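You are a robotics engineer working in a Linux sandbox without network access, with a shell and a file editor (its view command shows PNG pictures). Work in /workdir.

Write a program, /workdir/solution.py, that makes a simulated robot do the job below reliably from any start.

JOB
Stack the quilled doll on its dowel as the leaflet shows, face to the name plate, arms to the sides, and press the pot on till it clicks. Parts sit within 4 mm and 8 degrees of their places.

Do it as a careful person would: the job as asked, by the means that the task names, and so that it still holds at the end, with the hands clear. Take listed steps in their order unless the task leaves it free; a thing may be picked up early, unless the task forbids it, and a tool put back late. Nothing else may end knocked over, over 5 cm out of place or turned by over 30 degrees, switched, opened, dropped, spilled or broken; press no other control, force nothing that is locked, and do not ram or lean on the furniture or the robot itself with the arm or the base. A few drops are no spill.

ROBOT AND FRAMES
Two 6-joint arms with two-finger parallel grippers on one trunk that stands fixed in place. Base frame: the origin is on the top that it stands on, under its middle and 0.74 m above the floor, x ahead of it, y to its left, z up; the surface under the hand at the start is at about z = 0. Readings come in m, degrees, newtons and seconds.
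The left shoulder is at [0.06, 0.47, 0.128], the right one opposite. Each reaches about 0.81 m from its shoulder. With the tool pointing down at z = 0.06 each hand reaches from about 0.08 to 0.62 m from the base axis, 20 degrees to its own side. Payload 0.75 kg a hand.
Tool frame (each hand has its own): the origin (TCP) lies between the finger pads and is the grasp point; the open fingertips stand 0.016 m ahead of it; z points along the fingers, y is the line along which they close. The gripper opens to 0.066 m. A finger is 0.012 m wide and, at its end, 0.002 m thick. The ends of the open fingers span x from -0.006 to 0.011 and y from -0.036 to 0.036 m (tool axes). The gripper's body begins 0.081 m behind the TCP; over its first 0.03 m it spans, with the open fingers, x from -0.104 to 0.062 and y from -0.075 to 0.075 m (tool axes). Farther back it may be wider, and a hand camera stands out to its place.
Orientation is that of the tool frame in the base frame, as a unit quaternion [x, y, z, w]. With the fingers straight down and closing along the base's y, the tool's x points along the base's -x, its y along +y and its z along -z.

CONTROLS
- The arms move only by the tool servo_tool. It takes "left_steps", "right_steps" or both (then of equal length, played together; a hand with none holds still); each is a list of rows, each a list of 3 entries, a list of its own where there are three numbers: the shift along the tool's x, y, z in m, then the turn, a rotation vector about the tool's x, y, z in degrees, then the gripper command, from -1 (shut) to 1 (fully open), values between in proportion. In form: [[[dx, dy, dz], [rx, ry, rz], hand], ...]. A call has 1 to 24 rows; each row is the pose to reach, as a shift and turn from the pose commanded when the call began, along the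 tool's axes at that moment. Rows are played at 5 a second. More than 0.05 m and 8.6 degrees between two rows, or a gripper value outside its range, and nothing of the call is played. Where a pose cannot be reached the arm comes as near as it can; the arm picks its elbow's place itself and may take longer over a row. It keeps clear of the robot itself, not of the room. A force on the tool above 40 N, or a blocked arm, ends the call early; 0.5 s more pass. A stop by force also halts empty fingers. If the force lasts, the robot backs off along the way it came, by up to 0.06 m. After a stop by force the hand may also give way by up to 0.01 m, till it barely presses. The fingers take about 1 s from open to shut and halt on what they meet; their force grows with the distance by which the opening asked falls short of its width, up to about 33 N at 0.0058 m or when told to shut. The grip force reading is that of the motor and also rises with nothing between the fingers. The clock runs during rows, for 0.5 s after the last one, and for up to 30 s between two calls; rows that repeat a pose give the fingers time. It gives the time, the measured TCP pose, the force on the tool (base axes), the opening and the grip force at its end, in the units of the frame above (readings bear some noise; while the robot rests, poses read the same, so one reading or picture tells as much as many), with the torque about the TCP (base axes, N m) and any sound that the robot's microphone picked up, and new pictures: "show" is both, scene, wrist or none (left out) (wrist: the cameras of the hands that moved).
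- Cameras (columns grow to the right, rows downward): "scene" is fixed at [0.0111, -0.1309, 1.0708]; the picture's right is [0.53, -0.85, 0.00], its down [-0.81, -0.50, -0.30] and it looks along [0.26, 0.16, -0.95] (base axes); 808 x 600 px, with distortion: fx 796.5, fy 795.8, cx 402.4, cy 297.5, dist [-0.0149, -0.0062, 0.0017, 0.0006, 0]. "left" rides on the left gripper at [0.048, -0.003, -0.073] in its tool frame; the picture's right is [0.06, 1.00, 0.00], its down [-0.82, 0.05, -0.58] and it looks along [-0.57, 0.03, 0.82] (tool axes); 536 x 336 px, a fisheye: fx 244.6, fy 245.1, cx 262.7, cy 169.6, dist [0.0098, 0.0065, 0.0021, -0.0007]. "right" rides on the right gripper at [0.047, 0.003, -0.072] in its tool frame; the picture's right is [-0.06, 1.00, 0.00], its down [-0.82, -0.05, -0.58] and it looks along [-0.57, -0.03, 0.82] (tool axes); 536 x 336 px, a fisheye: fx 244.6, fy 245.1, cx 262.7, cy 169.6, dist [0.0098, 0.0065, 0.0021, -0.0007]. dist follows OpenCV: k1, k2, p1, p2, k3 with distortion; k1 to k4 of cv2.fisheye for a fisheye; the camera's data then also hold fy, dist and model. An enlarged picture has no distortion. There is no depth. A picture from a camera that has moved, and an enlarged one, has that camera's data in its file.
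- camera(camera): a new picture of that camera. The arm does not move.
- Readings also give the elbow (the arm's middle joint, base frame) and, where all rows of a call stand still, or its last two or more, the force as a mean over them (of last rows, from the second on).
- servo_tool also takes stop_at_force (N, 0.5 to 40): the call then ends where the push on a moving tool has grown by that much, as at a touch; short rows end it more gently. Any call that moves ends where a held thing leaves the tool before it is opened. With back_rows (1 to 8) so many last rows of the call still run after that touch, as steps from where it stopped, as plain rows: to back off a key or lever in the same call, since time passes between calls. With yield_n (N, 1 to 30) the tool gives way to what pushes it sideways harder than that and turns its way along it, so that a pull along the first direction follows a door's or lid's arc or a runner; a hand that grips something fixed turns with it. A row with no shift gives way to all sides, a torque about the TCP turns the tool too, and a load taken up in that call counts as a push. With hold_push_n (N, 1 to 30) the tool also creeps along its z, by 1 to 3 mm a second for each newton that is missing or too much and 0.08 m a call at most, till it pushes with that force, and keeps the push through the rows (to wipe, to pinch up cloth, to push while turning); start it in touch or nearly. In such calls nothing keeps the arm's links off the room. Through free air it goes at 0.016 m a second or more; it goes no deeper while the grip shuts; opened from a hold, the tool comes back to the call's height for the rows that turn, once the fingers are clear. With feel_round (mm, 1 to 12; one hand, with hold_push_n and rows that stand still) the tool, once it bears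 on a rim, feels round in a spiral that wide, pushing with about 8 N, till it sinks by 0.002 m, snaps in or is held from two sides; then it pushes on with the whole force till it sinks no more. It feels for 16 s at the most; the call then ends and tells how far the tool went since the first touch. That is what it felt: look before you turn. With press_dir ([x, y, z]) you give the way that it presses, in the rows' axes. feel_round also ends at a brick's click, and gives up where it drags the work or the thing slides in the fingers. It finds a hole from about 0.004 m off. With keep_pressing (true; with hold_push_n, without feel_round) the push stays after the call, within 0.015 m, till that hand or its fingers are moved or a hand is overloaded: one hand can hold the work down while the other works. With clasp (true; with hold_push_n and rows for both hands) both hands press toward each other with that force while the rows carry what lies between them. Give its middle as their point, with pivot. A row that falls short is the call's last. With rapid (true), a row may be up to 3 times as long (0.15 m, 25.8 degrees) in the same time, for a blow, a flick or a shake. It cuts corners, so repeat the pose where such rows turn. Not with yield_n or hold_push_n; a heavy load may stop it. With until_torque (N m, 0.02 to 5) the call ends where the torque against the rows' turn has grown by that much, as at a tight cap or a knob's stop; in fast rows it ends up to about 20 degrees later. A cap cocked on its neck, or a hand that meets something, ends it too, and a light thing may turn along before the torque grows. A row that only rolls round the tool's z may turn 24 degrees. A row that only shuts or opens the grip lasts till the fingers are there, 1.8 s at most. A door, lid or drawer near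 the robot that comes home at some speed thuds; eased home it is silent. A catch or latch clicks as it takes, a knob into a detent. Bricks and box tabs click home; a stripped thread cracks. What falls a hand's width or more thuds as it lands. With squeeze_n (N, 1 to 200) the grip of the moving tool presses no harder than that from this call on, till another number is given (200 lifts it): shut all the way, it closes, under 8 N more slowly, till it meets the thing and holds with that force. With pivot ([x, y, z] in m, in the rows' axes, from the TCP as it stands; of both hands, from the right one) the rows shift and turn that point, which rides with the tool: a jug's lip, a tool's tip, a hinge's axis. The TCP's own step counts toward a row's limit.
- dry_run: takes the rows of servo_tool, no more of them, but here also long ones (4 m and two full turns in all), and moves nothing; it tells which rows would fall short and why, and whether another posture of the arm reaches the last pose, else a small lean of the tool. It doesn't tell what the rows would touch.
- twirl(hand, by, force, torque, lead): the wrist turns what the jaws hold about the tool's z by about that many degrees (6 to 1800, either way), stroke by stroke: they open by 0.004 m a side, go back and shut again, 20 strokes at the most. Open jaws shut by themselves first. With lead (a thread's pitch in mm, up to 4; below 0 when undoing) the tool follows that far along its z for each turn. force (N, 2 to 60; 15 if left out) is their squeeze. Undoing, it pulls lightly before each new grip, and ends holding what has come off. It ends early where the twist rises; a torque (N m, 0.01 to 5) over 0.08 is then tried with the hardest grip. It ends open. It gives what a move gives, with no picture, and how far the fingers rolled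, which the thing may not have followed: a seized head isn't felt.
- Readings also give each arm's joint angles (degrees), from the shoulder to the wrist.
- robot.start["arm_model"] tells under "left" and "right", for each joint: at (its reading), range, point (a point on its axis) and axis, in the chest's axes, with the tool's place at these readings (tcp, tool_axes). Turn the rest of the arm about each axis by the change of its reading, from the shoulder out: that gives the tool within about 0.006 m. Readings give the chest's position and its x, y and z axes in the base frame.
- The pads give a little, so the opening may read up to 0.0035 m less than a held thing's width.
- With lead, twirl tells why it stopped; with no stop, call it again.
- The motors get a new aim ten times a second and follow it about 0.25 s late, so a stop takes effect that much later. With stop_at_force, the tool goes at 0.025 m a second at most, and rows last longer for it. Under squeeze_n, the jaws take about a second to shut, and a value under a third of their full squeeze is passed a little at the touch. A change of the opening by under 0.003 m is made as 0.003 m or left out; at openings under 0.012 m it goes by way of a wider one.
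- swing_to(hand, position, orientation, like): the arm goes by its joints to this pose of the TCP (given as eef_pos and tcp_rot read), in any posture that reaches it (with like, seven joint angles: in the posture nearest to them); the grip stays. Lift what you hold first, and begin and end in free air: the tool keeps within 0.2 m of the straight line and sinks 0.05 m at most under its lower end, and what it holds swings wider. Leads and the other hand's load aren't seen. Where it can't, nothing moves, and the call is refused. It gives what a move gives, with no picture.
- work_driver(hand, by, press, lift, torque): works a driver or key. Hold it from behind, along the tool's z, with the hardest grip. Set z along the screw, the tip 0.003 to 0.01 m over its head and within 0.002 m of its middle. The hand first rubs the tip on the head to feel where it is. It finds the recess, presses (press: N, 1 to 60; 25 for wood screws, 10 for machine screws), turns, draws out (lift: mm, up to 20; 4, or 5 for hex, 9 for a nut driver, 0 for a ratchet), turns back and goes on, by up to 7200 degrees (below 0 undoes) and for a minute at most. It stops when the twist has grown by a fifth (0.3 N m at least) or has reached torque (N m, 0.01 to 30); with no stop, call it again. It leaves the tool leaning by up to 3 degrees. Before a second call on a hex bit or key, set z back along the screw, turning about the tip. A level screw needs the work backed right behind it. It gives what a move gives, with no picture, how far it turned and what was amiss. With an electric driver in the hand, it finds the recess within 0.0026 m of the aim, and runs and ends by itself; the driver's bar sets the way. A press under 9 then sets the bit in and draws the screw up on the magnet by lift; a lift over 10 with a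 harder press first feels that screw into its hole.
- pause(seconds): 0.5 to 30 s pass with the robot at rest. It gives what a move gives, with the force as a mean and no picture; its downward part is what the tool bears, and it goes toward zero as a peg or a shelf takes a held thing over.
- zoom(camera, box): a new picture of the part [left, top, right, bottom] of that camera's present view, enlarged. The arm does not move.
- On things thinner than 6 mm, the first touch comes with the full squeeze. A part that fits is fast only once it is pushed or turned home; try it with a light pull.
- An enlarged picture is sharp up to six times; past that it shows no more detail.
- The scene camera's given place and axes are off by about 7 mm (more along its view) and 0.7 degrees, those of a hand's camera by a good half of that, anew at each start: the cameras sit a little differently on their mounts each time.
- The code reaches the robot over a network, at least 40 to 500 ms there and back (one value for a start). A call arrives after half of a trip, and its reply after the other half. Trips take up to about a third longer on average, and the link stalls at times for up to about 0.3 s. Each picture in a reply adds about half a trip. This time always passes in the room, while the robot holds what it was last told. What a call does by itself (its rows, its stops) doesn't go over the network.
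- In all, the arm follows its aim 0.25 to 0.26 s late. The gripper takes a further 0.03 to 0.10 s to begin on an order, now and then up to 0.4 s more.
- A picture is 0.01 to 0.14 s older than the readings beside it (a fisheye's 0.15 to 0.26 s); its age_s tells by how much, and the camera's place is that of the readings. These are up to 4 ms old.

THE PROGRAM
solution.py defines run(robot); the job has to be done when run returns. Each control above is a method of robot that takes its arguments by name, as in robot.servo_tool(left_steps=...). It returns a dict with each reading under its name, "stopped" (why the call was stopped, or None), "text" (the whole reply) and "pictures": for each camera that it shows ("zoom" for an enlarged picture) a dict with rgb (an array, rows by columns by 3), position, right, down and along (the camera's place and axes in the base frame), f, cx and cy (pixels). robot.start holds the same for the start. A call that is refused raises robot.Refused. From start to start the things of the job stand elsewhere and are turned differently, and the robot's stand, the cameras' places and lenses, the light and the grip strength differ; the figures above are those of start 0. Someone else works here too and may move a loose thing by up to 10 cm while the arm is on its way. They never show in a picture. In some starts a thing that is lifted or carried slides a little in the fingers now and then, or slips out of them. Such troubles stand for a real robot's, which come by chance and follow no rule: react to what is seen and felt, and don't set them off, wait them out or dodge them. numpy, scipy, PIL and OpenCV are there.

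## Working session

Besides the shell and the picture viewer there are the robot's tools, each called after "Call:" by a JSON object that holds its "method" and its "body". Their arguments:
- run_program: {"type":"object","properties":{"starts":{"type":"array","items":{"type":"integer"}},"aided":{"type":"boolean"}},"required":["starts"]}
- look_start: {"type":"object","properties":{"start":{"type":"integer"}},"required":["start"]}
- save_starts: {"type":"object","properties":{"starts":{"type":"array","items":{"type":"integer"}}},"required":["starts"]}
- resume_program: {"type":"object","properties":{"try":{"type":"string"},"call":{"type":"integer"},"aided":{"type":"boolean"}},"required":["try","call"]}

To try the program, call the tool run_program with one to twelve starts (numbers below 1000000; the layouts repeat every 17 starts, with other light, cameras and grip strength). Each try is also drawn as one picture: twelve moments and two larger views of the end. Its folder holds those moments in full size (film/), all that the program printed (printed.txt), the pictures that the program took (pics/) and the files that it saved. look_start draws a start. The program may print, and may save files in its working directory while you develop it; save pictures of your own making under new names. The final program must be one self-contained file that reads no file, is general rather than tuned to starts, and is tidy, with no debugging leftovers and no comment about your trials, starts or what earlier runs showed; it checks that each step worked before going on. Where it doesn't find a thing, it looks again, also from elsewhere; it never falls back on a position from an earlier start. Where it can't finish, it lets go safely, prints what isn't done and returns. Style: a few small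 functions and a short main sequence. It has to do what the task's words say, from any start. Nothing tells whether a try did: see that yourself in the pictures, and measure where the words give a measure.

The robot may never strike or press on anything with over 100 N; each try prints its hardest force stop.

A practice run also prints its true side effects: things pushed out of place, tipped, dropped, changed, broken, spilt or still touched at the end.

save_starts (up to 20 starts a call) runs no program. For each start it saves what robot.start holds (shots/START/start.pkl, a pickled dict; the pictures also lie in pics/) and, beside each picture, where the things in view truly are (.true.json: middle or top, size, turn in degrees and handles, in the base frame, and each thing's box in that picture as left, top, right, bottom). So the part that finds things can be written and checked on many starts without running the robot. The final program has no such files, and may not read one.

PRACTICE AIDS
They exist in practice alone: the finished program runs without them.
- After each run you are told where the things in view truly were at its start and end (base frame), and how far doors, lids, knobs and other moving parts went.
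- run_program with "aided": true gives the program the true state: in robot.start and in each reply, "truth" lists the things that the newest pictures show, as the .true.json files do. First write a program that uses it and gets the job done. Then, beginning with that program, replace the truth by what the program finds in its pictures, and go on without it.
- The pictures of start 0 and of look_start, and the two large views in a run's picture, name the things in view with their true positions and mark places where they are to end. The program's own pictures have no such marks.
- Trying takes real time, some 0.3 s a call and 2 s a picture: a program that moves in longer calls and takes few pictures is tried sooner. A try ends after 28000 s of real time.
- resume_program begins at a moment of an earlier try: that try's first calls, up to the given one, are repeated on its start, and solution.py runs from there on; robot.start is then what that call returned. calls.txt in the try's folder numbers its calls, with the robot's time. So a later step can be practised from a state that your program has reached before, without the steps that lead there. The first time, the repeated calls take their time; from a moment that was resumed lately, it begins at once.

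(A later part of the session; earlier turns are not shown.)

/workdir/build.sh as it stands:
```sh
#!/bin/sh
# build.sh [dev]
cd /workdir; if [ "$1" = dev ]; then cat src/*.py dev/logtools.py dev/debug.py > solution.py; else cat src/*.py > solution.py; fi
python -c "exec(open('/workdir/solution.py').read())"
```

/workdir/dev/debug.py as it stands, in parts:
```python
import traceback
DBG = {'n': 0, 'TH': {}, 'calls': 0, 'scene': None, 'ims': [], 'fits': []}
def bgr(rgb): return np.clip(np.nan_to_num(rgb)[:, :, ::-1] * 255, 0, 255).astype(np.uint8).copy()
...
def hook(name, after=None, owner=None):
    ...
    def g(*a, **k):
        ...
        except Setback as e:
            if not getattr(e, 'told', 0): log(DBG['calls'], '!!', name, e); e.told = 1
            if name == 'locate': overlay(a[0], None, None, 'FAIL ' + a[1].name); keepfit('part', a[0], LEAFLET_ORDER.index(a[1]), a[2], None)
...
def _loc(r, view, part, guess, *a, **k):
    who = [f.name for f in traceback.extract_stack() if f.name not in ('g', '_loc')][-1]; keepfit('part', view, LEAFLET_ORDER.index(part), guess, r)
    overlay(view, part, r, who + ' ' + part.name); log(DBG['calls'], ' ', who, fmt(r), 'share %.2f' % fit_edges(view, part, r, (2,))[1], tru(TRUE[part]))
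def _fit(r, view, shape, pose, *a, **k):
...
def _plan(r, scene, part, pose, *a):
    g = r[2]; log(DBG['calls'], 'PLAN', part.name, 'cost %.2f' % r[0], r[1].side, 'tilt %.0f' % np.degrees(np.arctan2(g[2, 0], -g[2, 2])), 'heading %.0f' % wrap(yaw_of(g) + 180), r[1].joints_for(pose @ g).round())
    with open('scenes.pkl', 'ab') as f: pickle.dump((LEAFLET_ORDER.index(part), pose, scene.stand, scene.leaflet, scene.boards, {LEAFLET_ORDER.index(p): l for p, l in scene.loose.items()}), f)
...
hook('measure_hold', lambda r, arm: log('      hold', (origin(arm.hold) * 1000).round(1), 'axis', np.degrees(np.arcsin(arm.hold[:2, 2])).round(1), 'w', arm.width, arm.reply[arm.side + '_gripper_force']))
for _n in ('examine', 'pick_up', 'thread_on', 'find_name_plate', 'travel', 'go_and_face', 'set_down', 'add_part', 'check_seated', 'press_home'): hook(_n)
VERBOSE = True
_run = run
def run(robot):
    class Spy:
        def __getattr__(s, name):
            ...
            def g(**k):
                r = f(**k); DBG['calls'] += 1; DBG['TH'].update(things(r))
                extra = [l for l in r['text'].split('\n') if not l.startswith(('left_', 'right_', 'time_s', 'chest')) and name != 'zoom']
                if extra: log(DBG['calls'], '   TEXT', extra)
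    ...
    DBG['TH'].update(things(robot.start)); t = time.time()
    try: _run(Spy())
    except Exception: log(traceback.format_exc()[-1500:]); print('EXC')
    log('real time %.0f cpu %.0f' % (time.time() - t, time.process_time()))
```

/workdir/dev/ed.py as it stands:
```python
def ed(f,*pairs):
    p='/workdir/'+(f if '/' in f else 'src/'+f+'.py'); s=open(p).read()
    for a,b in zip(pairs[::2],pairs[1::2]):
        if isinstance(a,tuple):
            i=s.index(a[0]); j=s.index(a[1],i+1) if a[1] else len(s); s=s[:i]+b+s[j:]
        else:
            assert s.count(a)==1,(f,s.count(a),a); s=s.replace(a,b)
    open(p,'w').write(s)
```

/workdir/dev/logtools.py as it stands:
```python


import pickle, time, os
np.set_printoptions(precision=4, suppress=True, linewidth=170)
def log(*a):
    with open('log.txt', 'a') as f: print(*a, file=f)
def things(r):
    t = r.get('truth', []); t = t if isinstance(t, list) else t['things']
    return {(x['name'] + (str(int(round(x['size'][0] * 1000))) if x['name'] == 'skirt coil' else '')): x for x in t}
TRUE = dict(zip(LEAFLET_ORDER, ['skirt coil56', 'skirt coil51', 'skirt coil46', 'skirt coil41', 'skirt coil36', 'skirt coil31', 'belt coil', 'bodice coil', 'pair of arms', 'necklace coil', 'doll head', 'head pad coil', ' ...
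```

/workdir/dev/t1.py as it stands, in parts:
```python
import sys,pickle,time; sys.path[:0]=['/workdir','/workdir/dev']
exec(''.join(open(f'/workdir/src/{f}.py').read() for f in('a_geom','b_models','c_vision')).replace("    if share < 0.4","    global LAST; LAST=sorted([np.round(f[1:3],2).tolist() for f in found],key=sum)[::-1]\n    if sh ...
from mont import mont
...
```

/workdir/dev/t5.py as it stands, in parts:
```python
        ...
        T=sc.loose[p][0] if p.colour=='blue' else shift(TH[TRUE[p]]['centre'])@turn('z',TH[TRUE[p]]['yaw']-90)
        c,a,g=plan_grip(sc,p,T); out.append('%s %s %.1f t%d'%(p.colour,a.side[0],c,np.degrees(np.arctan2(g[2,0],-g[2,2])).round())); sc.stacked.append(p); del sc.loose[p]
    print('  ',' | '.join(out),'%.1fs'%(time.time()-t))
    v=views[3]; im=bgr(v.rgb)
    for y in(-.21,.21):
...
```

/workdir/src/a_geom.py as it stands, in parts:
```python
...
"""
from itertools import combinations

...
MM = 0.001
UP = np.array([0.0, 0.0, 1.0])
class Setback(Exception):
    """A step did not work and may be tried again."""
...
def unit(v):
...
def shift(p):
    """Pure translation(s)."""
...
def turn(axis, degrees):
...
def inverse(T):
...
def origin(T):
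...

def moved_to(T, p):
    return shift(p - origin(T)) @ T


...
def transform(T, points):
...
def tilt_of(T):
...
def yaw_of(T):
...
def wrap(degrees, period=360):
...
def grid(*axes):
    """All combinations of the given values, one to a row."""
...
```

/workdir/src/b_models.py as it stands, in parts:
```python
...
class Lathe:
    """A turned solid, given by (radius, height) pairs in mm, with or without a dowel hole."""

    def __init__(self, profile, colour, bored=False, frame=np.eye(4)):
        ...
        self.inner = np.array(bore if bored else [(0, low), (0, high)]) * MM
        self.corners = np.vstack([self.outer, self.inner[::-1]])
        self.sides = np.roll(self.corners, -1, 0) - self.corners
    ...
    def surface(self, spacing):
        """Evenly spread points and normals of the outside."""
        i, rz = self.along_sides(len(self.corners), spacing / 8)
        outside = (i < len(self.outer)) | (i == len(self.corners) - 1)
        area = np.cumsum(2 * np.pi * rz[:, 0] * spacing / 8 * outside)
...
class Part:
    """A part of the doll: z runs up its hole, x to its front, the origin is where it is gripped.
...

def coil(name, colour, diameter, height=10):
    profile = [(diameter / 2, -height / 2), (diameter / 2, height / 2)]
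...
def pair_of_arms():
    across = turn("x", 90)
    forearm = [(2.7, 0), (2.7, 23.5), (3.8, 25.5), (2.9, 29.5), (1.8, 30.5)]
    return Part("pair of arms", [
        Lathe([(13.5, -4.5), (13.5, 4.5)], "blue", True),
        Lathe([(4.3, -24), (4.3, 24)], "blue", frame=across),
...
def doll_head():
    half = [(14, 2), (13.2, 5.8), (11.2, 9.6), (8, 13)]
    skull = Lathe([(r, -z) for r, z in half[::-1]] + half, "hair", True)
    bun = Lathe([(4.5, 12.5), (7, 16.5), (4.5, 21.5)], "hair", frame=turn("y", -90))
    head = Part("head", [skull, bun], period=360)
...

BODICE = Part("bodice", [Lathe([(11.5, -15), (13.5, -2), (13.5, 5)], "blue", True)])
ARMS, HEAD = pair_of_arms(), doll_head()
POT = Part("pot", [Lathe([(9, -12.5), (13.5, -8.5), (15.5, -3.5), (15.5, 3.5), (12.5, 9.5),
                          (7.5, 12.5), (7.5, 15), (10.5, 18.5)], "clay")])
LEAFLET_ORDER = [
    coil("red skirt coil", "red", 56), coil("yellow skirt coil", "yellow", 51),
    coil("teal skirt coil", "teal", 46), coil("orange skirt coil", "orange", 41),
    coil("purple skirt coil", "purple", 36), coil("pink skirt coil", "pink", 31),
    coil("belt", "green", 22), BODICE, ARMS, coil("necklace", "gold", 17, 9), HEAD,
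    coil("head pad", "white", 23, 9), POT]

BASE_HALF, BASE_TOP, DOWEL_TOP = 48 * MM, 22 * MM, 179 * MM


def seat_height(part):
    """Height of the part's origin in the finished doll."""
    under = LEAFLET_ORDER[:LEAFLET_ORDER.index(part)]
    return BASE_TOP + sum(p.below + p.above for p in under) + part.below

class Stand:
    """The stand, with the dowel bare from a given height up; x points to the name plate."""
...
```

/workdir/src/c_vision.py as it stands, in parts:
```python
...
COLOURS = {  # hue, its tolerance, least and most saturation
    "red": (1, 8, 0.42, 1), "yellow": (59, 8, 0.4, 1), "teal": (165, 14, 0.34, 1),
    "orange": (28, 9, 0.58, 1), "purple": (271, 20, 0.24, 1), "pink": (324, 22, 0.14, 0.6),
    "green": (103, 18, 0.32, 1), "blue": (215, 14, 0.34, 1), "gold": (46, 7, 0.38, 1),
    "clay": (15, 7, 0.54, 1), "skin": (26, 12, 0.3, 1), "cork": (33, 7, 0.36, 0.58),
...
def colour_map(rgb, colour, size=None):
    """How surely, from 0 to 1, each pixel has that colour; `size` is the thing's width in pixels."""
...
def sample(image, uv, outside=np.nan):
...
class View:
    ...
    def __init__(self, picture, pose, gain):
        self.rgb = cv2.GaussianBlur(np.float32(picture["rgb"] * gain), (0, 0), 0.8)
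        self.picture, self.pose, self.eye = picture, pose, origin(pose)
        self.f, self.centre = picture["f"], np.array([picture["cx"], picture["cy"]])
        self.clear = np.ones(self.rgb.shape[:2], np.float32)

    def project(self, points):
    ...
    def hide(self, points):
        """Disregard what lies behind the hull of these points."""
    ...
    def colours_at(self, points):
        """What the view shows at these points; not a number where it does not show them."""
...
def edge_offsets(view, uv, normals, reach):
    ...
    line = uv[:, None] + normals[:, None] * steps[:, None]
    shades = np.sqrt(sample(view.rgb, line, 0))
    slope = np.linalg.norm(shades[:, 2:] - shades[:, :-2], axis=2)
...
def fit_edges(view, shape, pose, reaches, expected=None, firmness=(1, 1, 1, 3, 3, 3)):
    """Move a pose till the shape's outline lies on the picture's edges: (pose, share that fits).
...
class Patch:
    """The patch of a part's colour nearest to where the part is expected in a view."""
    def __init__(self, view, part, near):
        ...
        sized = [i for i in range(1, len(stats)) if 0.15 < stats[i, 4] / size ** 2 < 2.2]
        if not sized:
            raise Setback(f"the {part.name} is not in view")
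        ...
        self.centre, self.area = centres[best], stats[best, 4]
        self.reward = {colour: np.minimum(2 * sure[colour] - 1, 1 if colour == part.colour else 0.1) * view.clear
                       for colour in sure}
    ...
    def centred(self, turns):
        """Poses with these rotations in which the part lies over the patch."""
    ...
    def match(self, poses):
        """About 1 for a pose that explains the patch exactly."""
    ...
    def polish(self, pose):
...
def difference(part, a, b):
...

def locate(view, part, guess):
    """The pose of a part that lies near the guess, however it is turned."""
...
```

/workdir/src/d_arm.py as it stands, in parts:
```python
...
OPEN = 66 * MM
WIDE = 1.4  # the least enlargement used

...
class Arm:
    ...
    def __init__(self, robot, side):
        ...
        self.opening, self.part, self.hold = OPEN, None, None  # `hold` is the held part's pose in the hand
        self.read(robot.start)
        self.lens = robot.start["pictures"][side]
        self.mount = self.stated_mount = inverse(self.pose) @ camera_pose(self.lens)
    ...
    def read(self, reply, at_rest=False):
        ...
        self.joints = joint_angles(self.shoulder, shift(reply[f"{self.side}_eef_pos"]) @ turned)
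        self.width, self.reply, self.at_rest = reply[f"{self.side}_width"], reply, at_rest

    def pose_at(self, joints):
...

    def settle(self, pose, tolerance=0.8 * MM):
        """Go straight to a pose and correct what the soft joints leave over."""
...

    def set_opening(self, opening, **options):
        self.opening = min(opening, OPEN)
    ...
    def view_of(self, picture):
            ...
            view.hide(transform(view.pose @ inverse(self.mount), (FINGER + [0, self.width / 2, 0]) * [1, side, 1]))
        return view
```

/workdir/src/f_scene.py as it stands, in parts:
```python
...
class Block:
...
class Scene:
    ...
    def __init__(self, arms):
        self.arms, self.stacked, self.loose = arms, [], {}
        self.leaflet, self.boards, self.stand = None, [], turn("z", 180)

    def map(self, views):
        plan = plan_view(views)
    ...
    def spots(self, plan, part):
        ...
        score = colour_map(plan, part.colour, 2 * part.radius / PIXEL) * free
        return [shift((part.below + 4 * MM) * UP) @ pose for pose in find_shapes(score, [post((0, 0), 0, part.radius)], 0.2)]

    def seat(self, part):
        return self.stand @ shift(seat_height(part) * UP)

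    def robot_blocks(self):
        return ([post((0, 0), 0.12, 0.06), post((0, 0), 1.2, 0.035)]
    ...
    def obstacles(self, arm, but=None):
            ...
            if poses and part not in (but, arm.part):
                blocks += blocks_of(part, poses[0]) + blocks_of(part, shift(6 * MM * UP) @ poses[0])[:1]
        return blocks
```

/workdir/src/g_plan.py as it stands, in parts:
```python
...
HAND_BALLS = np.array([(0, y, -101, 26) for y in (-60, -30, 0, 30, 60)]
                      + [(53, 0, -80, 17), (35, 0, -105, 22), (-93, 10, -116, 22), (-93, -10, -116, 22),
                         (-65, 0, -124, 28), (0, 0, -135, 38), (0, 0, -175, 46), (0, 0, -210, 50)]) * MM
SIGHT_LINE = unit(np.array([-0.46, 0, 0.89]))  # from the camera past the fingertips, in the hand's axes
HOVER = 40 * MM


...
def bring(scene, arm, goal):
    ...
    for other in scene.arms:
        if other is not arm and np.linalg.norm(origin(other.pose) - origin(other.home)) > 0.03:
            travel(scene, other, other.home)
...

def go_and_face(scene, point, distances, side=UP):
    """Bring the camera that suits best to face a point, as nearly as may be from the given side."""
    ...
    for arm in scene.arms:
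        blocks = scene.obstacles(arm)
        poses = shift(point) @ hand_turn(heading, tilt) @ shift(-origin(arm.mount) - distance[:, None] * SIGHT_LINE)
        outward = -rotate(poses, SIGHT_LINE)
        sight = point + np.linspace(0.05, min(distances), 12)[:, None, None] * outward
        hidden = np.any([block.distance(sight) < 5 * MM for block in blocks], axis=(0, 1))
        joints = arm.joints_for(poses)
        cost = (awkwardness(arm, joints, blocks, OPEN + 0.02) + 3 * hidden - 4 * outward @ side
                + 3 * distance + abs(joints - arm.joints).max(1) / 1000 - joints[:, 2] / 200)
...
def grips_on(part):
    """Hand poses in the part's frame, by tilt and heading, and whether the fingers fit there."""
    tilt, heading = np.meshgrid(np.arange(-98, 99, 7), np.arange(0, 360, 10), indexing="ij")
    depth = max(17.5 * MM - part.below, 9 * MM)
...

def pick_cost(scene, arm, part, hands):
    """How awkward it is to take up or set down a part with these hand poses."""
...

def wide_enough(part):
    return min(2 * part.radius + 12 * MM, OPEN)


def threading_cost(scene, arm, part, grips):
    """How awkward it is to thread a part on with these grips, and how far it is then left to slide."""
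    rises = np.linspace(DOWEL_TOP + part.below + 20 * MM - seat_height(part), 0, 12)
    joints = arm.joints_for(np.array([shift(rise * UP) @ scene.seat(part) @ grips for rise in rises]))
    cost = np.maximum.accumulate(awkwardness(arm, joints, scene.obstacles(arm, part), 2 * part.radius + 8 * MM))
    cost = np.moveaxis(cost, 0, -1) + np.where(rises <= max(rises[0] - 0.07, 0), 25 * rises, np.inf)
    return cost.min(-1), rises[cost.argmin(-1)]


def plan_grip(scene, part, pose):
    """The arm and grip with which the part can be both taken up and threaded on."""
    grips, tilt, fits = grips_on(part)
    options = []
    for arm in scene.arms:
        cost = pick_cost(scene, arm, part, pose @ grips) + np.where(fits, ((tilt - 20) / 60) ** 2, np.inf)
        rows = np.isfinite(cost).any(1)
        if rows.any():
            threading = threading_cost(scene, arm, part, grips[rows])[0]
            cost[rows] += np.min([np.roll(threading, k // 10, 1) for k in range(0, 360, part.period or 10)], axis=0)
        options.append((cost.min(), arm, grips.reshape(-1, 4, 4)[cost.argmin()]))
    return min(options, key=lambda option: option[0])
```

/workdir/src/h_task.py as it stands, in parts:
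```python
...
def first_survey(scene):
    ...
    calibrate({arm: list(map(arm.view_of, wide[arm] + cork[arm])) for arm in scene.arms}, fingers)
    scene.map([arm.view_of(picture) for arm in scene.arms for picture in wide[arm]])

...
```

View /workdir/v/a.png

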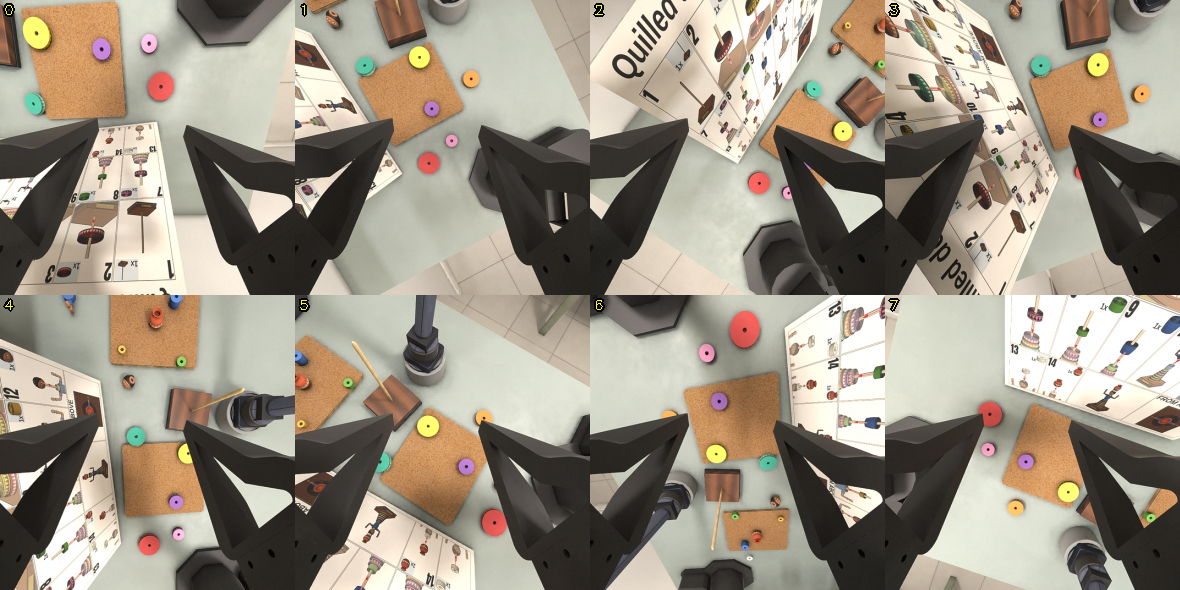

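```bash
cd /workdir && cp -r src /tmp/src_014 && python - <<'E'
exec(open('/workdir/dev/ed.py').read())
ed('a_geom','from itertools import combinations','from contextlib import suppress\nfrom itertools import combinations, cycle',
'def moved_to(T, p):','def apart(a, b):\n    return np.linalg.norm(origin(a) - origin(b), axis=-1)\n\n\ndef raised(T, height):\n    return shift(np.multiply.outer(height, UP)) @ T\n\n\ndef moved_to(T, p):')
ed('b_models',
('    """A turned solid','        self.corners'),
'''    """A turned solid; its outside and its bore are given by (radius, height) pairs in mm."""

    def __init__(self, profile, colour, bore=None, frame=np.eye(4)):
        self.outer, self.colour, self.frame = np.array(profile) * MM, colour, frame
        self.inner = np.array(bore or [(0, profile[0][1]), (0, profile[-1][1])]) * MM
''',
'outside = (i < len(self.outer)) |','outside = (i <= len(self.outer)) |',
('def coil(','    across ='),
'''def bored(profile, colour):
    low, high = profile[0][1], profile[-1][1]
    return Lathe(profile, colour, [(4.2, low), (3.5, low + 0.8), (3.5, high - 0.8), (4.2, high)])


def coil(name, colour, diameter, height=10):
    return Part(name, [bored([(diameter / 2, -height / 2), (diameter / 2, height / 2)], colour)], two_sided=True)


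def pair_of_arms():
''',
'Lathe([(13.5, -4.5), (13.5, 4.5)], "blue", True)','bored([(13.5, -4.5), (13.5, 4.5)], "blue")',
'Lathe([(r, -z) for r, z in half[::-1]] + half, "hair", True)','bored([(r, -z) for r, z in half[::-1]] + half, "hair")',
'(4.5, 21.5)]','(4.5, 20.8)]',
'Lathe([(11.5, -15), (13.5, -2), (13.5, 5)], "blue", True)','bored([(11.5, -15), (13.5, -2), (13.5, 5)], "blue")',
'(10.5, 18.5)], "clay")])','(10.5, 18.5)], "clay",\n                         [(0, -12.5), (0, 5), (6.3, 5), (6.3, 15), (9, 18.5)])])',
'48 * MM, 22 * MM, 179 * MM','48 * MM, 22 * MM, 179 * MM\nDOLL_FOOT = 24 * MM',
'return BASE_TOP + sum','return DOLL_FOOT + sum')
ed('c_vision',
'"yellow": (59, 8, 0.4, 1)','"yellow": (59, 13, 0.4, 1)',
'"orange": (28, 9, 0.58, 1)','"orange": (29, 11, 0.56, 1)',
'"gold": (46, 7, 0.38, 1)','"gold": (49, 10, 0.34, 1)',
'''        self.rgb = cv2.GaussianBlur(np.float32(picture["rgb"] * gain), (0, 0), 0.8)
''','''        self.rgb = cv2.GaussianBlur(np.float32(picture["rgb"] * gain), (0, 0), 0.8)
        self.shades = np.sqrt(self.rgb)
        self.rgb[..., 0] *= np.interp(self.rgb[..., 0] / gain[0], [244, 254], [1, 1.12])  # where red is burnt out
''',
'np.sqrt(sample(view.rgb, line, 0))','sample(view.shades, line, 0)',
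('        if not sized:','        self.reward'),
'''        patches = [(centres[i], stats[i, 4]) for i in sized] or [(view.project(near), size ** 2)]
        self.centre, self.area = min(patches, key=lambda patch: np.linalg.norm(patch[0] - view.project(near)))
''',
('def locate(',None),
'''def turned_like(part, pose, other):
    """Of the poses in which the part looks the same, the one nearest to another pose."""
    if part.two_sided and pose[:3, 2] @ other[:3, 2] < 0:
        pose = pose @ turn("x", 180)
    off = yaw_of(inverse(pose) @ other)
    return pose @ turn("z", off - wrap(off, part.period) if part.period else off)


def best_fit(view, part, guess):
    """How well, up to 2, the part fits what is seen near the guess, and in which pose."""
    patch = Patch(view, part, origin(guess))

    def fitted(start):
        pose, _ = fit_edges(view, part, start, (10, 7), firmness=(1, 1, 1, 60, 60, 60))
        pose, share = fit_edges(view, part, pose, (5, 4, 3, 3, 2, 2))
        surprise = min(difference(part, guess, pose) / 20 + apart(guess, pose) / 0.02, 1)
        sunk = max(-3 * MM - transform(pose, part.points)[:, 2].min(), 0)
        return share + max(patch.match(pose[None])[0], 0.7 - surprise) - surprise / 25 - 30 * sunk, pose

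    found = [fitted(guess), fitted(patch.centred(guess[None])[0])]
    if max(found[0][0], found[1][0]) < 1.7:
        found += [fitted(patch.polish(T)) for T in likeliest_poses(patch, 5)]
    return max(found, key=lambda entry: entry[0])


def locate(view, part, guess, rivals=()):
    """The pose of a part that lies near the guess, however it is turned."""
    fit, pose = best_fit(view, part, guess)
    if fit < 1.1 or any(best_fit(view, rival, guess)[0] > fit for rival in rivals):
        raise Setback(f"the {part.name} is not in view")
    return turned_like(part, pose, guess)


''')
ed('d_arm',
'''        self.width, self.reply, self.at_rest = reply[f"{self.side}_width"], reply, at_rest
''','''        self.width, self.push = reply[f"{self.side}_width"], reply[f"{self.side}_wrist_force"][2]
        self.reply, self.at_rest = reply, at_rest
        self.heard_click |= "click" in reply["text"]
''',
'''        self.read(robot.start)
''','''        self.heard_click = False
        self.read(robot.start)
''',
('    def settle(','    def set_opening'),
'''    def glide(self, pose, stretch=0.02):
        """Go straight to a pose, correcting the way after each stretch; false if the hand bears on something."""
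        start = self.pose
        for place in np.linspace(origin(start), origin(pose), int(apart(start, pose) / stretch) + 2)[1:]:
            self.line(moved_to(pose, place), stretch / 3)
            if self.push > BEARING and place[2] < origin(start)[2]:
                return False
        return True

    def settle(self, pose, tolerance=(MM, MM, MM)):
        """Go straight to a pose and correct what the soft joints leave over."""
        for _ in range(8):
            self.line(pose, 0.01)
            if np.linalg.norm((origin(pose) - origin(self.pose)) / tolerance) < 1 or self.push > BEARING:
                break
        if apart(pose, self.pose) > 5 * MM:
            raise Setback(f"the {self.side} hand is held back")

''',
'WIDE = 1.4','BEARING = 14  # newtons; a downward push beyond this is more than friction\nWIDE = 1.4',
'''        return view


''','''        return view

    def without_load(self, view):
        for lathe in self.part.lathes if self.part else []:
            view.hide(transform(self.pose @ self.hold, lathe.surface(1.5 * MM)[0]))
        return view


''')
ed('f_scene',
'''None, [], turn("z", 180)
''','''None, [], turn("z", 180)
        self.sides = cycle((turn("z", [180, 120, 240, 60, 300]) @ turn("y", 30))[:, :3, 2])  # to look from
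''',
'shift((part.below + 4 * MM) * UP) @ pose','raised(pose, part.below + 4 * MM)',
'self.stand @ shift(seat_height(part) * UP)','raised(self.stand, seat_height(part))',
'shift(6 * MM * UP) @ poses[0]','raised(poses[0], 3 * MM)',
'''    def robot_blocks(self):''','''    def at_dowel(self, pose, within=8 * MM):
        return np.linalg.norm((origin(pose) - origin(self.stand))[:2]) < within

    def clearance(self, pose):
        """How far a hand or part must rise to be clear of the things around it."""
        return max(0.04, (DOWEL_TOP + 0.03 - origin(pose)[2]) * self.at_dowel(pose, 0.045))

    def robot_blocks(self):''')
ed('g_plan',
'(-93, 10, -116, 22), (-93, -10, -116, 22)','(-93, 10, -116, 26), (-93, -10, -116, 26)',
'HOVER = 40 * MM\n','',
'np.linalg.norm(origin(other.pose) - origin(other.home)) > 0.03','apart(other.pose, other.home) > 0.03',
'def go_and_face(scene, point, distances, side=UP):','def go_and_face(scene, point, distances, side, part=None):',
'''        sight = point + np.linspace(0.05, min(distances), 12)[:, None, None] * outward
        hidden = np.any([block.distance(sight) < 5 * MM for block in blocks], axis=(0, 1))
''','''        sight = point + np.linspace(0.02, min(distances), 20)[:, None, None] * outward
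        hidden = np.any([block.distance(sight) < 5 * MM for block in scene.obstacles(arm, part)], axis=(0, 1))
''',
'''        blocks = scene.obstacles(arm)
        poses = shift(point)''','''        poses = shift(point)''',
'awkwardness(arm, joints, blocks, OPEN + 0.02)','awkwardness(arm, joints, scene.obstacles(arm), OPEN + 0.02)',
'np.arange(-98, 99, 7)','np.arange(-154, 155, 7)',
('def pick_cost(',None),
'''def wide_enough(part):
    return min(2 * part.radius + 12 * MM, OPEN)


def pick_cost(scene, arm, part, hands):
    """How awkward it is to take up or set down a part with these hand poses."""
    joints = arm.joints_for(np.array([raised(hands, height) for height in (0, 0.02, 0.04)]))
    return awkwardness(arm, joints, scene.obstacles(arm, part), wide_enough(part)).max(0)


def run_of(part):
    """How far the part travels from the tip of the dowel to its seat."""
    return DOWEL_TOP + part.below - seat_height(part)


def threading_cost(scene, arm, part, hands):
    """How awkward it is to bring a part down to these hand poses, and how far it is left to slide."""
    rises = np.linspace(run_of(part) + 20 * MM, 0, 12)
    joints = arm.joints_for(np.array([raised(hands, rise) for rise in rises]))
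    cost = np.maximum.accumulate(awkwardness(arm, joints, scene.obstacles(arm, part), 2 * part.radius + 8 * MM))
    cost = np.moveaxis(cost, 0, -1) + np.where(rises <= max(rises[0] - 0.08, 0), 25 * rises, np.inf)
    return cost.min(-1), rises[cost.argmin(-1)]


def plan_grip(scene, part, pose):
    """The arm and grip with which the part can be taken up and threaded on, or else set down better."""
    grips, tilt, fits = grips_on(part)
    options = []
    for arm in scene.arms:
        cost = pick_cost(scene, arm, part, pose @ grips) + np.where(fits, ((tilt - 20) / 60) ** 2, np.inf)
        rows = np.isfinite(cost).any(1)
        if rows.any():
            threading = np.minimum(threading_cost(scene, arm, part, scene.seat(part) @ grips[rows])[0], 10)
            cost[rows] += np.min([np.roll(threading, k // 10, 1) for k in range(0, 360, part.period or 10)], axis=0)
            options.append((cost.min(), arm, grips.reshape(-1, 4, 4)[cost.argmin()]))
    if not options:
        raise Setback(f"no hand can get at the {part.name}")
    return min(options, key=lambda option: option[0])[1:]


def lookout(scene, arm, over):
    """A hand pose near the one over the dowel from which the dowel shows past the part held."""
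    across, along, rise = grid(np.linspace(-0.04, 0.04, 5), np.linspace(-0.1, 0.1, 21), [0, 0.015, 0.03]).T
    poses = shift(across[:, None] * over[:3, 1] + along[:, None] * np.cross(UP, over[:3, 1])) @ raised(over, rise)
    view = arm.without_load(arm.photograph())
    free = cv2.distanceTransform(np.uint8(np.pad(view.clear[90:-90, 20:-20], [(90, 90), (20, 20)])), cv2.DIST_L2, 3)
    dowel = grid([0], [0], np.linspace(DOWEL_TOP - 0.02, DOWEL_TOP, 24))
    marks = transform(scene.stand, np.vstack([dowel, grid([-0.048, 0, 0.048], [-0.048, 0, 0.048], [BASE_TOP])]))
    shows = sample(np.minimum(free / 25, 1), view.project(transform(arm.pose @ inverse(poses), marks)), 0).mean(1)
    cost = awkwardness(arm, arm.joints_for(poses), scene.obstacles(arm), arm.width, arm.part)
    return poses[np.argmin(np.minimum(cost, 99) / 4 - 4 * shows + 5 * apart(poses, over))]


def resting_place(scene, arm):
    """A hand pose that stands its part on a free bit of table near the stand, as upright as may be."""
    part, blocks = arm.part, scene.obstacles(arm)
    places = grid(np.arange(0.1, 0.45, 0.03), np.arange(-0.42, 0.43, 0.03), [BOARD_TOP])
    gap = np.sort([block.distance(places) for block in blocks], axis=0)[1]
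    places = places[gap > part.extent + 0.03] * [1, 1, 0]
    turns = hand_turn(*grid(range(0, 360, 30), range(-44, 45, 4)).T)
    lowest = transform(turns @ arm.hold, part.points)[..., 2].min(1)
    hands = shift(places[:, None]) @ raised(turns, MM - lowest)
    cost = (pick_cost(scene, arm, part, hands) + 4 * apart(hands, scene.stand)
            + abs(wrap(tilt_of(turns @ arm.hold), 180 if part.two_sided else 360)) / 10)
    if not np.isfinite(cost).any():
        raise Setback(f"there is no room to set the {part.name} down")
    return hands.reshape(-1, 4, 4)[cost.argmin()]


''')
ed('h_task',
('    scene.map([arm.view_of(picture) for arm',None),
'''    take_stock(scene, [arm.view_of(picture) for arm in scene.arms for picture in wide[arm]])


def survey_again(scene):
    go_home(scene)
    take_stock(scene, [view for arm in scene.arms for view in tour(arm)])


def go_home(scene):
    bring(scene, scene.arms[0], scene.arms[0].home)


def take_stock(scene, views):
    scene.map(views)
    find_name_plate(scene)
    for part in scene.loose:
        with suppress(Setback):
            examine(scene, part)


def sight_stand(scene, view):
    """Measure the stand's pose anew."""
    shape, pose = Stand(seat_height(LEAFLET_ORDER[len(scene.stacked)])), scene.stand
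    pose, share = fit_edges(view, shape, pose, (24, 16, 10, 6), firmness=(1, 1, 1e6, 1e6, 1e6, 1))
    pose, share = fit_edges(view, shape, pose, (5, 4, 3, 3), firmness=(1, 1, 1e6, 300, 300, 1))
    if share < 0.45:
        raise Setback("the stand is not where it was")
    scene.stand = shift(transform(pose, DOWEL_TOP * UP)[0] * [1, 1, 0]) @ turn("z", yaw_of(pose))


def find_name_plate(scene):
    """Look at the stand's sides in turn, and give it the one with the brass plate as its front."""
    plate = grid([BASE_HALF + MM], np.linspace(-0.02, 0.02, 30), np.linspace(0.011, 0.019, 6))
    for _ in range(4):
        arm = go_and_face(scene, transform(scene.stand, plate).mean(0), [0.24, 0.3], unit(scene.stand[:3, 0] + 0.5 * UP))
        sight_stand(scene, arm.look_at(origin(scene.stand) + 0.08 * UP, 0.3))
        points = transform(scene.stand, plate)
        view = arm.look_at(points.mean(0), 0.15)
        strips = points + np.linspace(-4 * MM, 4 * MM, 17)[:, None, None] * scene.stand[:3, 0]
        if colour_map(np.nan_to_num(view.colours_at(strips)), "brass").mean(1).max() > 0.4:
            return
        scene.stand = scene.stand @ turn("z", 90)
    raise Setback("the name plate cannot be found")


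def sight_part(scene, arm, part, guess, margin):
    """Measure the pose of a part that is at rest, from where the arm is."""
    rivals = [other for other in scene.loose if other.colour == part.colour and other is not part]
    pose = locate(arm.look_at(origin(guess), 2 * (part.extent + margin)), part, guess, rivals)
    if tilt_of(pose) < 4:
        pose = moved_to(turn("z", yaw_of(pose)), origin(pose))
    scene.loose[part] = [pose]
    return pose


def examine(scene, part):
    """Look closely at and around the places where the part may be, and give its pose."""
    for guess in scene.loose[part]:
        arm = go_and_face(scene, origin(guess), [0.17, 0.22], next(scene.sides), part)
        with suppress(Setback):
            return sight_part(scene, arm, part, guess, 0.025)
        for spot in scene.spots(scene.plan_without_leaflet([arm.photograph()]), part):
            with suppress(Setback):
                return sight_part(scene, arm, part, spot, 0.025)
    raise Setback(f"the {part.name} cannot be found")


# ---------------------------------------------------------------- handling parts

SQUEEZE = 16


def measure_hold(arm):
    """See how the part sits in the fingers."""
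    if arm.width < 3 * MM:
        raise Setback(f"the {arm.part.name} is not in the fingers")
    view = arm.look_at(origin(arm.pose @ arm.hold), 2 * arm.part.extent + 0.025)
    hand = view.pose @ inverse(arm.mount)
    arm.hold = inverse(hand) @ locate(view, arm.part, hand @ arm.hold)


def approach(scene, part, pose):
    """Bring a hand over the part: gives the arm, the part's pose as seen from there, and the grip."""
    for _ in range(3):
        arm, grip = plan_grip(scene, part, pose)
        bring(scene, arm, raised(pose @ grip, scene.clearance(pose)))
        planned, pose = pose, sight_part(scene, arm, part, pose, 0.018)
        if apart(planned, pose) < 5 * MM and difference(part, planned, pose) < 6:
            return arm, pose, moved_to(planned, origin(pose)) @ grip
    raise Setback(f"the {part.name} does not lie still")


def pick_up(scene, part, pose):
    arm, pose, hand = approach(scene, part, pose)
    arm.set_opening(wide_enough(part))
    arm.settle(raised(hand, part.above + 7 * MM), (1.5 * MM, 1.5 * MM, 3 * MM))
    arm.settle(hand, (1.5 * MM, 1.5 * MM, MM))
    arm.part, arm.hold = part, inverse(arm.pose) @ pose
    arm.set_opening(0, squeeze_n=SQUEEZE)
    rise(scene, arm)
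    measure_hold(arm)
    return arm


def rise(scene, arm):
    arm.glide(raised(arm.pose, scene.clearance(arm.pose)), 0.02 if arm.part and scene.at_dowel(arm.pose, 0.03) else 0.06)


def let_go(scene, arm):
    """Open the fingers a little, draw them back and lift the hand clear."""
    scene.loose[arm.part], arm.part = [arm.pose @ arm.hold], None
    arm.set_opening(arm.width + 9 * MM)
    arm.line(arm.pose @ shift(-0.025 * UP), 0.01)
    rise(scene, arm)
    arm.opening = OPEN


def over_seat(scene, arm, height):
    """The nearest hand pose that holds the part in line with the dowel, this high over its seat."""
    return raised(turned_like(arm.part, scene.seat(arm.part), arm.pose @ arm.hold), height) @ inverse(arm.hold)


def carry_to_dowel(scene, arm):
    """Take the part to the dowel, sighting the stand on the way, and hold it over the tip."""
    part = arm.part
    hands = scene.seat(part) @ turn("z", np.arange(0, 360, part.period or 10)) @ inverse(arm.hold)
    cost = threading_cost(scene, arm, part, hands)[0]
    if cost.min() == np.inf:
        raise Setback(f"the {part.name} needs another grip")
    travel(scene, arm, lookout(scene, arm, raised(hands[cost.argmin()], run_of(part) + 18 * MM)))
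    measure_hold(arm)
    sight_stand(scene, arm.without_load(arm.look_at(origin(scene.stand) + 0.12 * UP, 0.16)))
    arm.settle(over_seat(scene, arm, run_of(part) + 14 * MM), (2 * MM, 2 * MM, 5 * MM))
    measure_hold(arm)


def enter_tip(scene, arm):
    """Lower the part onto the tip of the dowel; true if it has gone on."""
    part, tip = arm.part, run_of(arm.part)
    arm.line(over_seat(scene, arm, tip + 7 * MM))
    arm.settle(over_seat(scene, arm, tip + 3 * MM), (1.1 * MM, 1.1 * MM, 4 * MM))
    arm.glide(over_seat(scene, arm, tip - 6 * MM), 4 * MM)
    measure_hold(arm)
    pose = arm.pose @ arm.hold
    return scene.at_dowel(pose, 3 * MM) and origin(pose)[2] < seat_height(part) + tip - 3 * MM and tilt_of(pose) < 10


def guide_down(scene, arm):
    """Take the part down the dowel as far as the hand can follow."""
    slide = threading_cost(scene, arm, arm.part, over_seat(scene, arm, 0)[None])[1][0]
    arm.glide(over_seat(scene, arm, min(slide + MM, run_of(arm.part) - 12 * MM)))


def press_home(scene, arm):
    """Push the pot straight down till it clicks."""
    arm.set_opening(0, squeeze_n=200)
    for _ in range(20):
        if arm.heard_click or arm.push > 34:
            break
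        arm.line(over_seat(scene, arm, origin(arm.pose @ arm.hold)[2] - seat_height(POT) - 1.2 * MM))
    if not arm.heard_click:
        raise Setback("the pot has not clicked")


def thread_on(scene, arm):
    for _ in range(3):
        carry_to_dowel(scene, arm)
        if enter_tip(scene, arm):
            return press_home(scene, arm) if arm.part is POT else guide_down(scene, arm)
        rise(scene, arm)
    raise Setback(f"the {arm.part.name} does not go on the dowel")


def free_hands(scene):
    """After a setback: lift the hands clear and stand what they still hold on the table."""
    for arm in scene.arms:
        if apart(arm.pose, arm.home) > 0.03:
            rise(scene, arm)
        if arm.part and arm.width > 3 * MM:
            with suppress(Setback):
                measure_hold(arm)
            hand = resting_place(scene, arm)
            travel(scene, arm, raised(hand, 0.04))
            arm.glide(hand, 0.01)
            let_go(scene, arm)
        elif arm.part:
            scene.loose[arm.part] += [moved_to(np.eye(4), origin(arm.pose) * [1, 1, 0]), scene.seat(arm.part)]
        arm.part, arm.opening = None, OPEN


def in_place(scene, part, pose):
    seat = scene.seat(part)
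    if part is POT and not any(arm.heard_click for arm in scene.arms):
        return False
    return apart(seat, pose) < 5 * MM and difference(part, seat, pose) < (5 if part.period else 12)


def add_part(scene, part):
    """Work on a part till it is seen in its place on the dowel."""
    setbacks = 0
    for _ in range(10):
        try:
            if setbacks >= 2:
                setbacks = 0
                survey_again(scene)
            pose = examine(scene, part)
            if in_place(scene, part, pose):
                del scene.loose[part]
                return scene.stacked.append(part)
            arm = pick_up(scene, part, pose)
            thread_on(scene, arm)
            let_go(scene, arm)
        except Setback as setback:
            print(f"Setback: {setback}.")
            setbacks += 1
            free_hands(scene)
    raise Setback(f"the {part.name} could not be put in its place")


def run(robot):
    scene = Scene([Arm(robot, "left"), Arm(robot, "right")])
    for arm in scene.arms:
        arm.line(arm.home)
    first_survey(scene)
    for part in LEAFLET_ORDER:
        add_part(scene, part)
    go_home(scene)


''')
ed('dev/debug.py',
"if f.name not in ('g', '_loc')]","if f.name not in ('g', '_loc', 'sight_part')]",
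"'share %.2f' % fit_edges(view, part, r, (2,))[1]","'share %.2f fit %s' % (fit_edges(view, part, r, (2,))[1], DBG.pop('fit', ''))",
"g = r[2]; log(DBG['calls'], 'PLAN', part.name, 'cost %.2f' % r[0], r[1].side,","g = r[1]; log(DBG['calls'], 'PLAN', part.name, 'pick %.2f' % pick_cost(scene, r[0], part, (pose @ g)[None])[0], r[0].side,",
"r[1].joints_for(pose @ g)","r[0].joints_for(pose @ g)",
"log(DBG['calls'], '!!', name, e)","log(DBG['calls'], '!!', name, e, DBG.pop('fit', ''))",
"for _n in ('examine',","hook('best_fit', lambda r, *a: DBG.setdefault('fit', []).append(round(float(r[0]), 2))); hook('enter_tip', lambda r, *a: r or log('!! MISSED TIP')); hook('in_place', lambda r, sc, p, T: sc.at_dowel(T) and log('  SEATED' if r else '!! NOT SEATED', p.name, ((origin(T) - origin(sc.seat(p))) * 1000).round(1), difference(p, sc.seat(p), T).round(1), 't=%d' % (time.time() - DBG['t0'])))\nfor _n in ('free_hands', 'examine',",
"'time_s', 'chest'))","'time_s', 'chest')) and 'joints allow' not in l",
"DBG = {'n': 0,","DBG = {'t0': time.time(),",
"    try: _run(Spy())\n    except Exception:","    try: _run(Spy())\n    except (Exception, KeyboardInterrupt):",
"r = f(**k); DBG['calls'] += 1;","if DBG['calls'] > MAXCALLS: raise KeyboardInterrupt\n                r = f(**k); DBG['calls'] += 1;",
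"VERBOSE = True","VERBOSE = True; MAXCALLS = 900")
E
./build.sh dev; python - <<'E' 2>&1 | grep -v Warn
exec(open('/workdir/dev/off.py').read())
st=pickle.load(open('/workdir/shots/0/start.pkl','rb')); print(st.keys()); print('click' in st['text'])
E
```

```text
dict_keys(['stopped', 'text', 'time_s', 'left_eef_pos', 'left_tcp_rot', 'left_wrist_force', 'left_moment', 'left_width', 'left_gripper_force', 'left_joint angles', 'left_elbow', 'right_eef_pos', 'right_tcp_rot', 'right_wrist_force', 'right_moment', 'right_width', 'right_gripper_force', 'right_joint angles', 'right_elbow', 'chest position', 'chest axes', 'pictures', 'arm_model'])
False
```

```bash
cd /workdir && python - <<'E'
exec(open('/workdir/dev/ed.py').read())
ed('dev/t5.py',("        c,a,g=plan_grip","    print('  ',' | '"),'''        try:
            a,g=plan_grip(sc,p,T); c,r=threading_cost(sc,a,p,sc.seat(p)@turn('z',np.arange(0,360,p.period or 10))@g); out.append('%s %s %.1f/%.1f t%d s%d'%(p.colour,a.side[0],pick_cost(sc,a,p,(T@g)[None])[0],c.min(),np.degrees(np.arctan2(g[2,0],-g[2,2])).round(),r[c.argmin()]*1000))
            if p is HEAD: a.part,a.hold=p,inverse(g); t1=time.time(); h=resting_place(sc,a); out.append('REST %s %.1fs'%(origin(h),time.time()-t1)); a.part=None
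        except Setback as e: out.append(str(e))
        sc.stacked.append(p); del sc.loose[p]
''',("    v=views[3]",None),'')
E
python dev/t5.py 012_start6 013_start12 013_start16 013_start2 2>&1 | grep -v -i "warn"
```

```text
012_start6 7.0s [array([0., 0., 0.]), array([0., 0., 0.])]
  leaflet [-0.0047 -0.0033] 0.0 stand [-0.004  -0.0025] 0.0 2
   {'red': [4], 'yellow': [5], 'teal': [5], 'orange': [3, 453], 'purple': [3], 'pink': [4], 'green': [5], 'blue': [247, 8], 'gold': [5, 292, 305], 'hair': [611, 7, 551], 'white': [3, 302], 'clay': [6]}
   red l 0.7/1.5 t42 s0 | yellow l 0.7/1.5 t42 s0 | teal r 0.2/0.8 t-21 s14 | orange l 0.7/1.0 t42 s39 | purple l 0.7/0.8 t42 s24 | pink l 0.7/0.6 t42 s11 | green r 0.7/0.3 t42 s10 | blue r 0.0/0.1 t28 s0 | blue r 0.5/0.4 t0 s0 | gold r 0.5/0.8 t0 s0 | hair r 0.1/0.0 t14 s0 | REST [ 0.22   -0.06    0.0231] 3.2s | white r 0.5/0.7 t42 s0 | clay r 0.0/0.0 t21 s0 14.8s
013_start12 5.6s [array([0., 0., 0.]), array([0., 0., 0.])]
  leaflet [-0.0015 -0.0045] 0.0 stand [ 0. -0.] -3.0 2
   {'red': [7], 'yellow': [2], 'teal': [7], 'orange': [7, 529], 'purple': [1], 'pink': [4], 'green': [1], 'blue': [2, 183], 'gold': [0, 402, 418], 'hair': [2, 676, 477], 'white': [6, 631, 589], 'clay': [3]}
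   red l 0.7/1.5 t42 s0 | yellow l 0.0/0.9 t-28 s30 | teal l 0.7/1.3 t42 s42 | orange l 0.7/1.1 t42 s39 | purple r 0.7/0.8 t42 s24 | pink l 0.7/0.6 t42 s11 | green r 0.7/0.3 t42 s10 | blue r 0.0/0.1 t28 s0 | blue r 0.0/0.4 t14 s0 | gold r 0.6/0.9 t35 s0 | hair r 0.1/0.0 t14 s0 | REST [ 0.31   -0.06    0.0231] 2.7s | white r 0.5/0.7 t0 s0 | clay r 0.0/0.0 t21 s0 14.0s
013_start16 5.8s [array([0., 0., 0.]), array([0., 0., 0.])]
  leaflet [-0.0015  0.0005] 0.0 stand [ 0.0025 -0.    ] -3.0 2
   {'red': [3], 'yellow': [3], 'teal': [3], 'orange': [0, 185], 'purple': [1], 'pink': [3], 'green': [3], 'blue': [160, 5], 'gold': [4, 356, 373], 'hair': [5, 646], 'white': [3, 539, 575], 'clay': [7]}
   red l 1.3/0.2 t49 s0 | yellow r 1.3/0.4 t49 s15 | teal l 0.1/0.8 t-21 s14 | orange r 0.9/0.4 t-28 s13 | purple l 0.7/0.8 t42 s24 | pink l 0.7/0.6 t42 s11 | green r 0.7/0.3 t42 s10 | blue r 0.0/0.1 t28 s0 | no hand can get at the pair of arms | gold r 0.5/0.8 t0 s0 | hair r 0.0/0.0 t21 s0 | REST [ 0.19   -0.09    0.0229] 5.5s | white r 0.5/0.7 t42 s0 | clay r 0.0/0.0 t21 s0 15.0s
013_start2 6.8s [array([0., 0., 0.]), array([0., 0., 0.])]
  leaflet [-0.0011 -0.0041] -1.0 stand [0.0025 0.0015] -1.0 2
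   {'red': [6], 'yellow': [2], 'teal': [4], 'orange': [6, 266], 'purple': [4], 'pink': [3], 'green': [5], 'blue': [95, 2], 'gold': [4, 370, 400], 'hair': [5, 732, 937], 'white': [439, 1, 424], 'clay': [4]}
   red l 1.3/0.1 t49 s0 | yellow l 1.3/0.4 t49 s15 | teal l 1.3/0.4 t49 s14 | orange l 0.9/0.4 t-28 s13 | purple l 0.1/0.9 t21 s24 | pink l 0.8/0.6 t42 s11 | green l 0.7/0.3 t42 s10 | blue r 0.1/0.1 t28 s0 | blue r 0.6/0.3 t35 s0 | gold r 0.6/0.8 t0 s0 | hair r 0.9/0.5 t14 s0 | REST [ 0.4    -0.06    0.0229] 5.4s | white r 0.5/0.7 t0 s0 | clay r 0.0/0.0 t21 s0 15.7s
```

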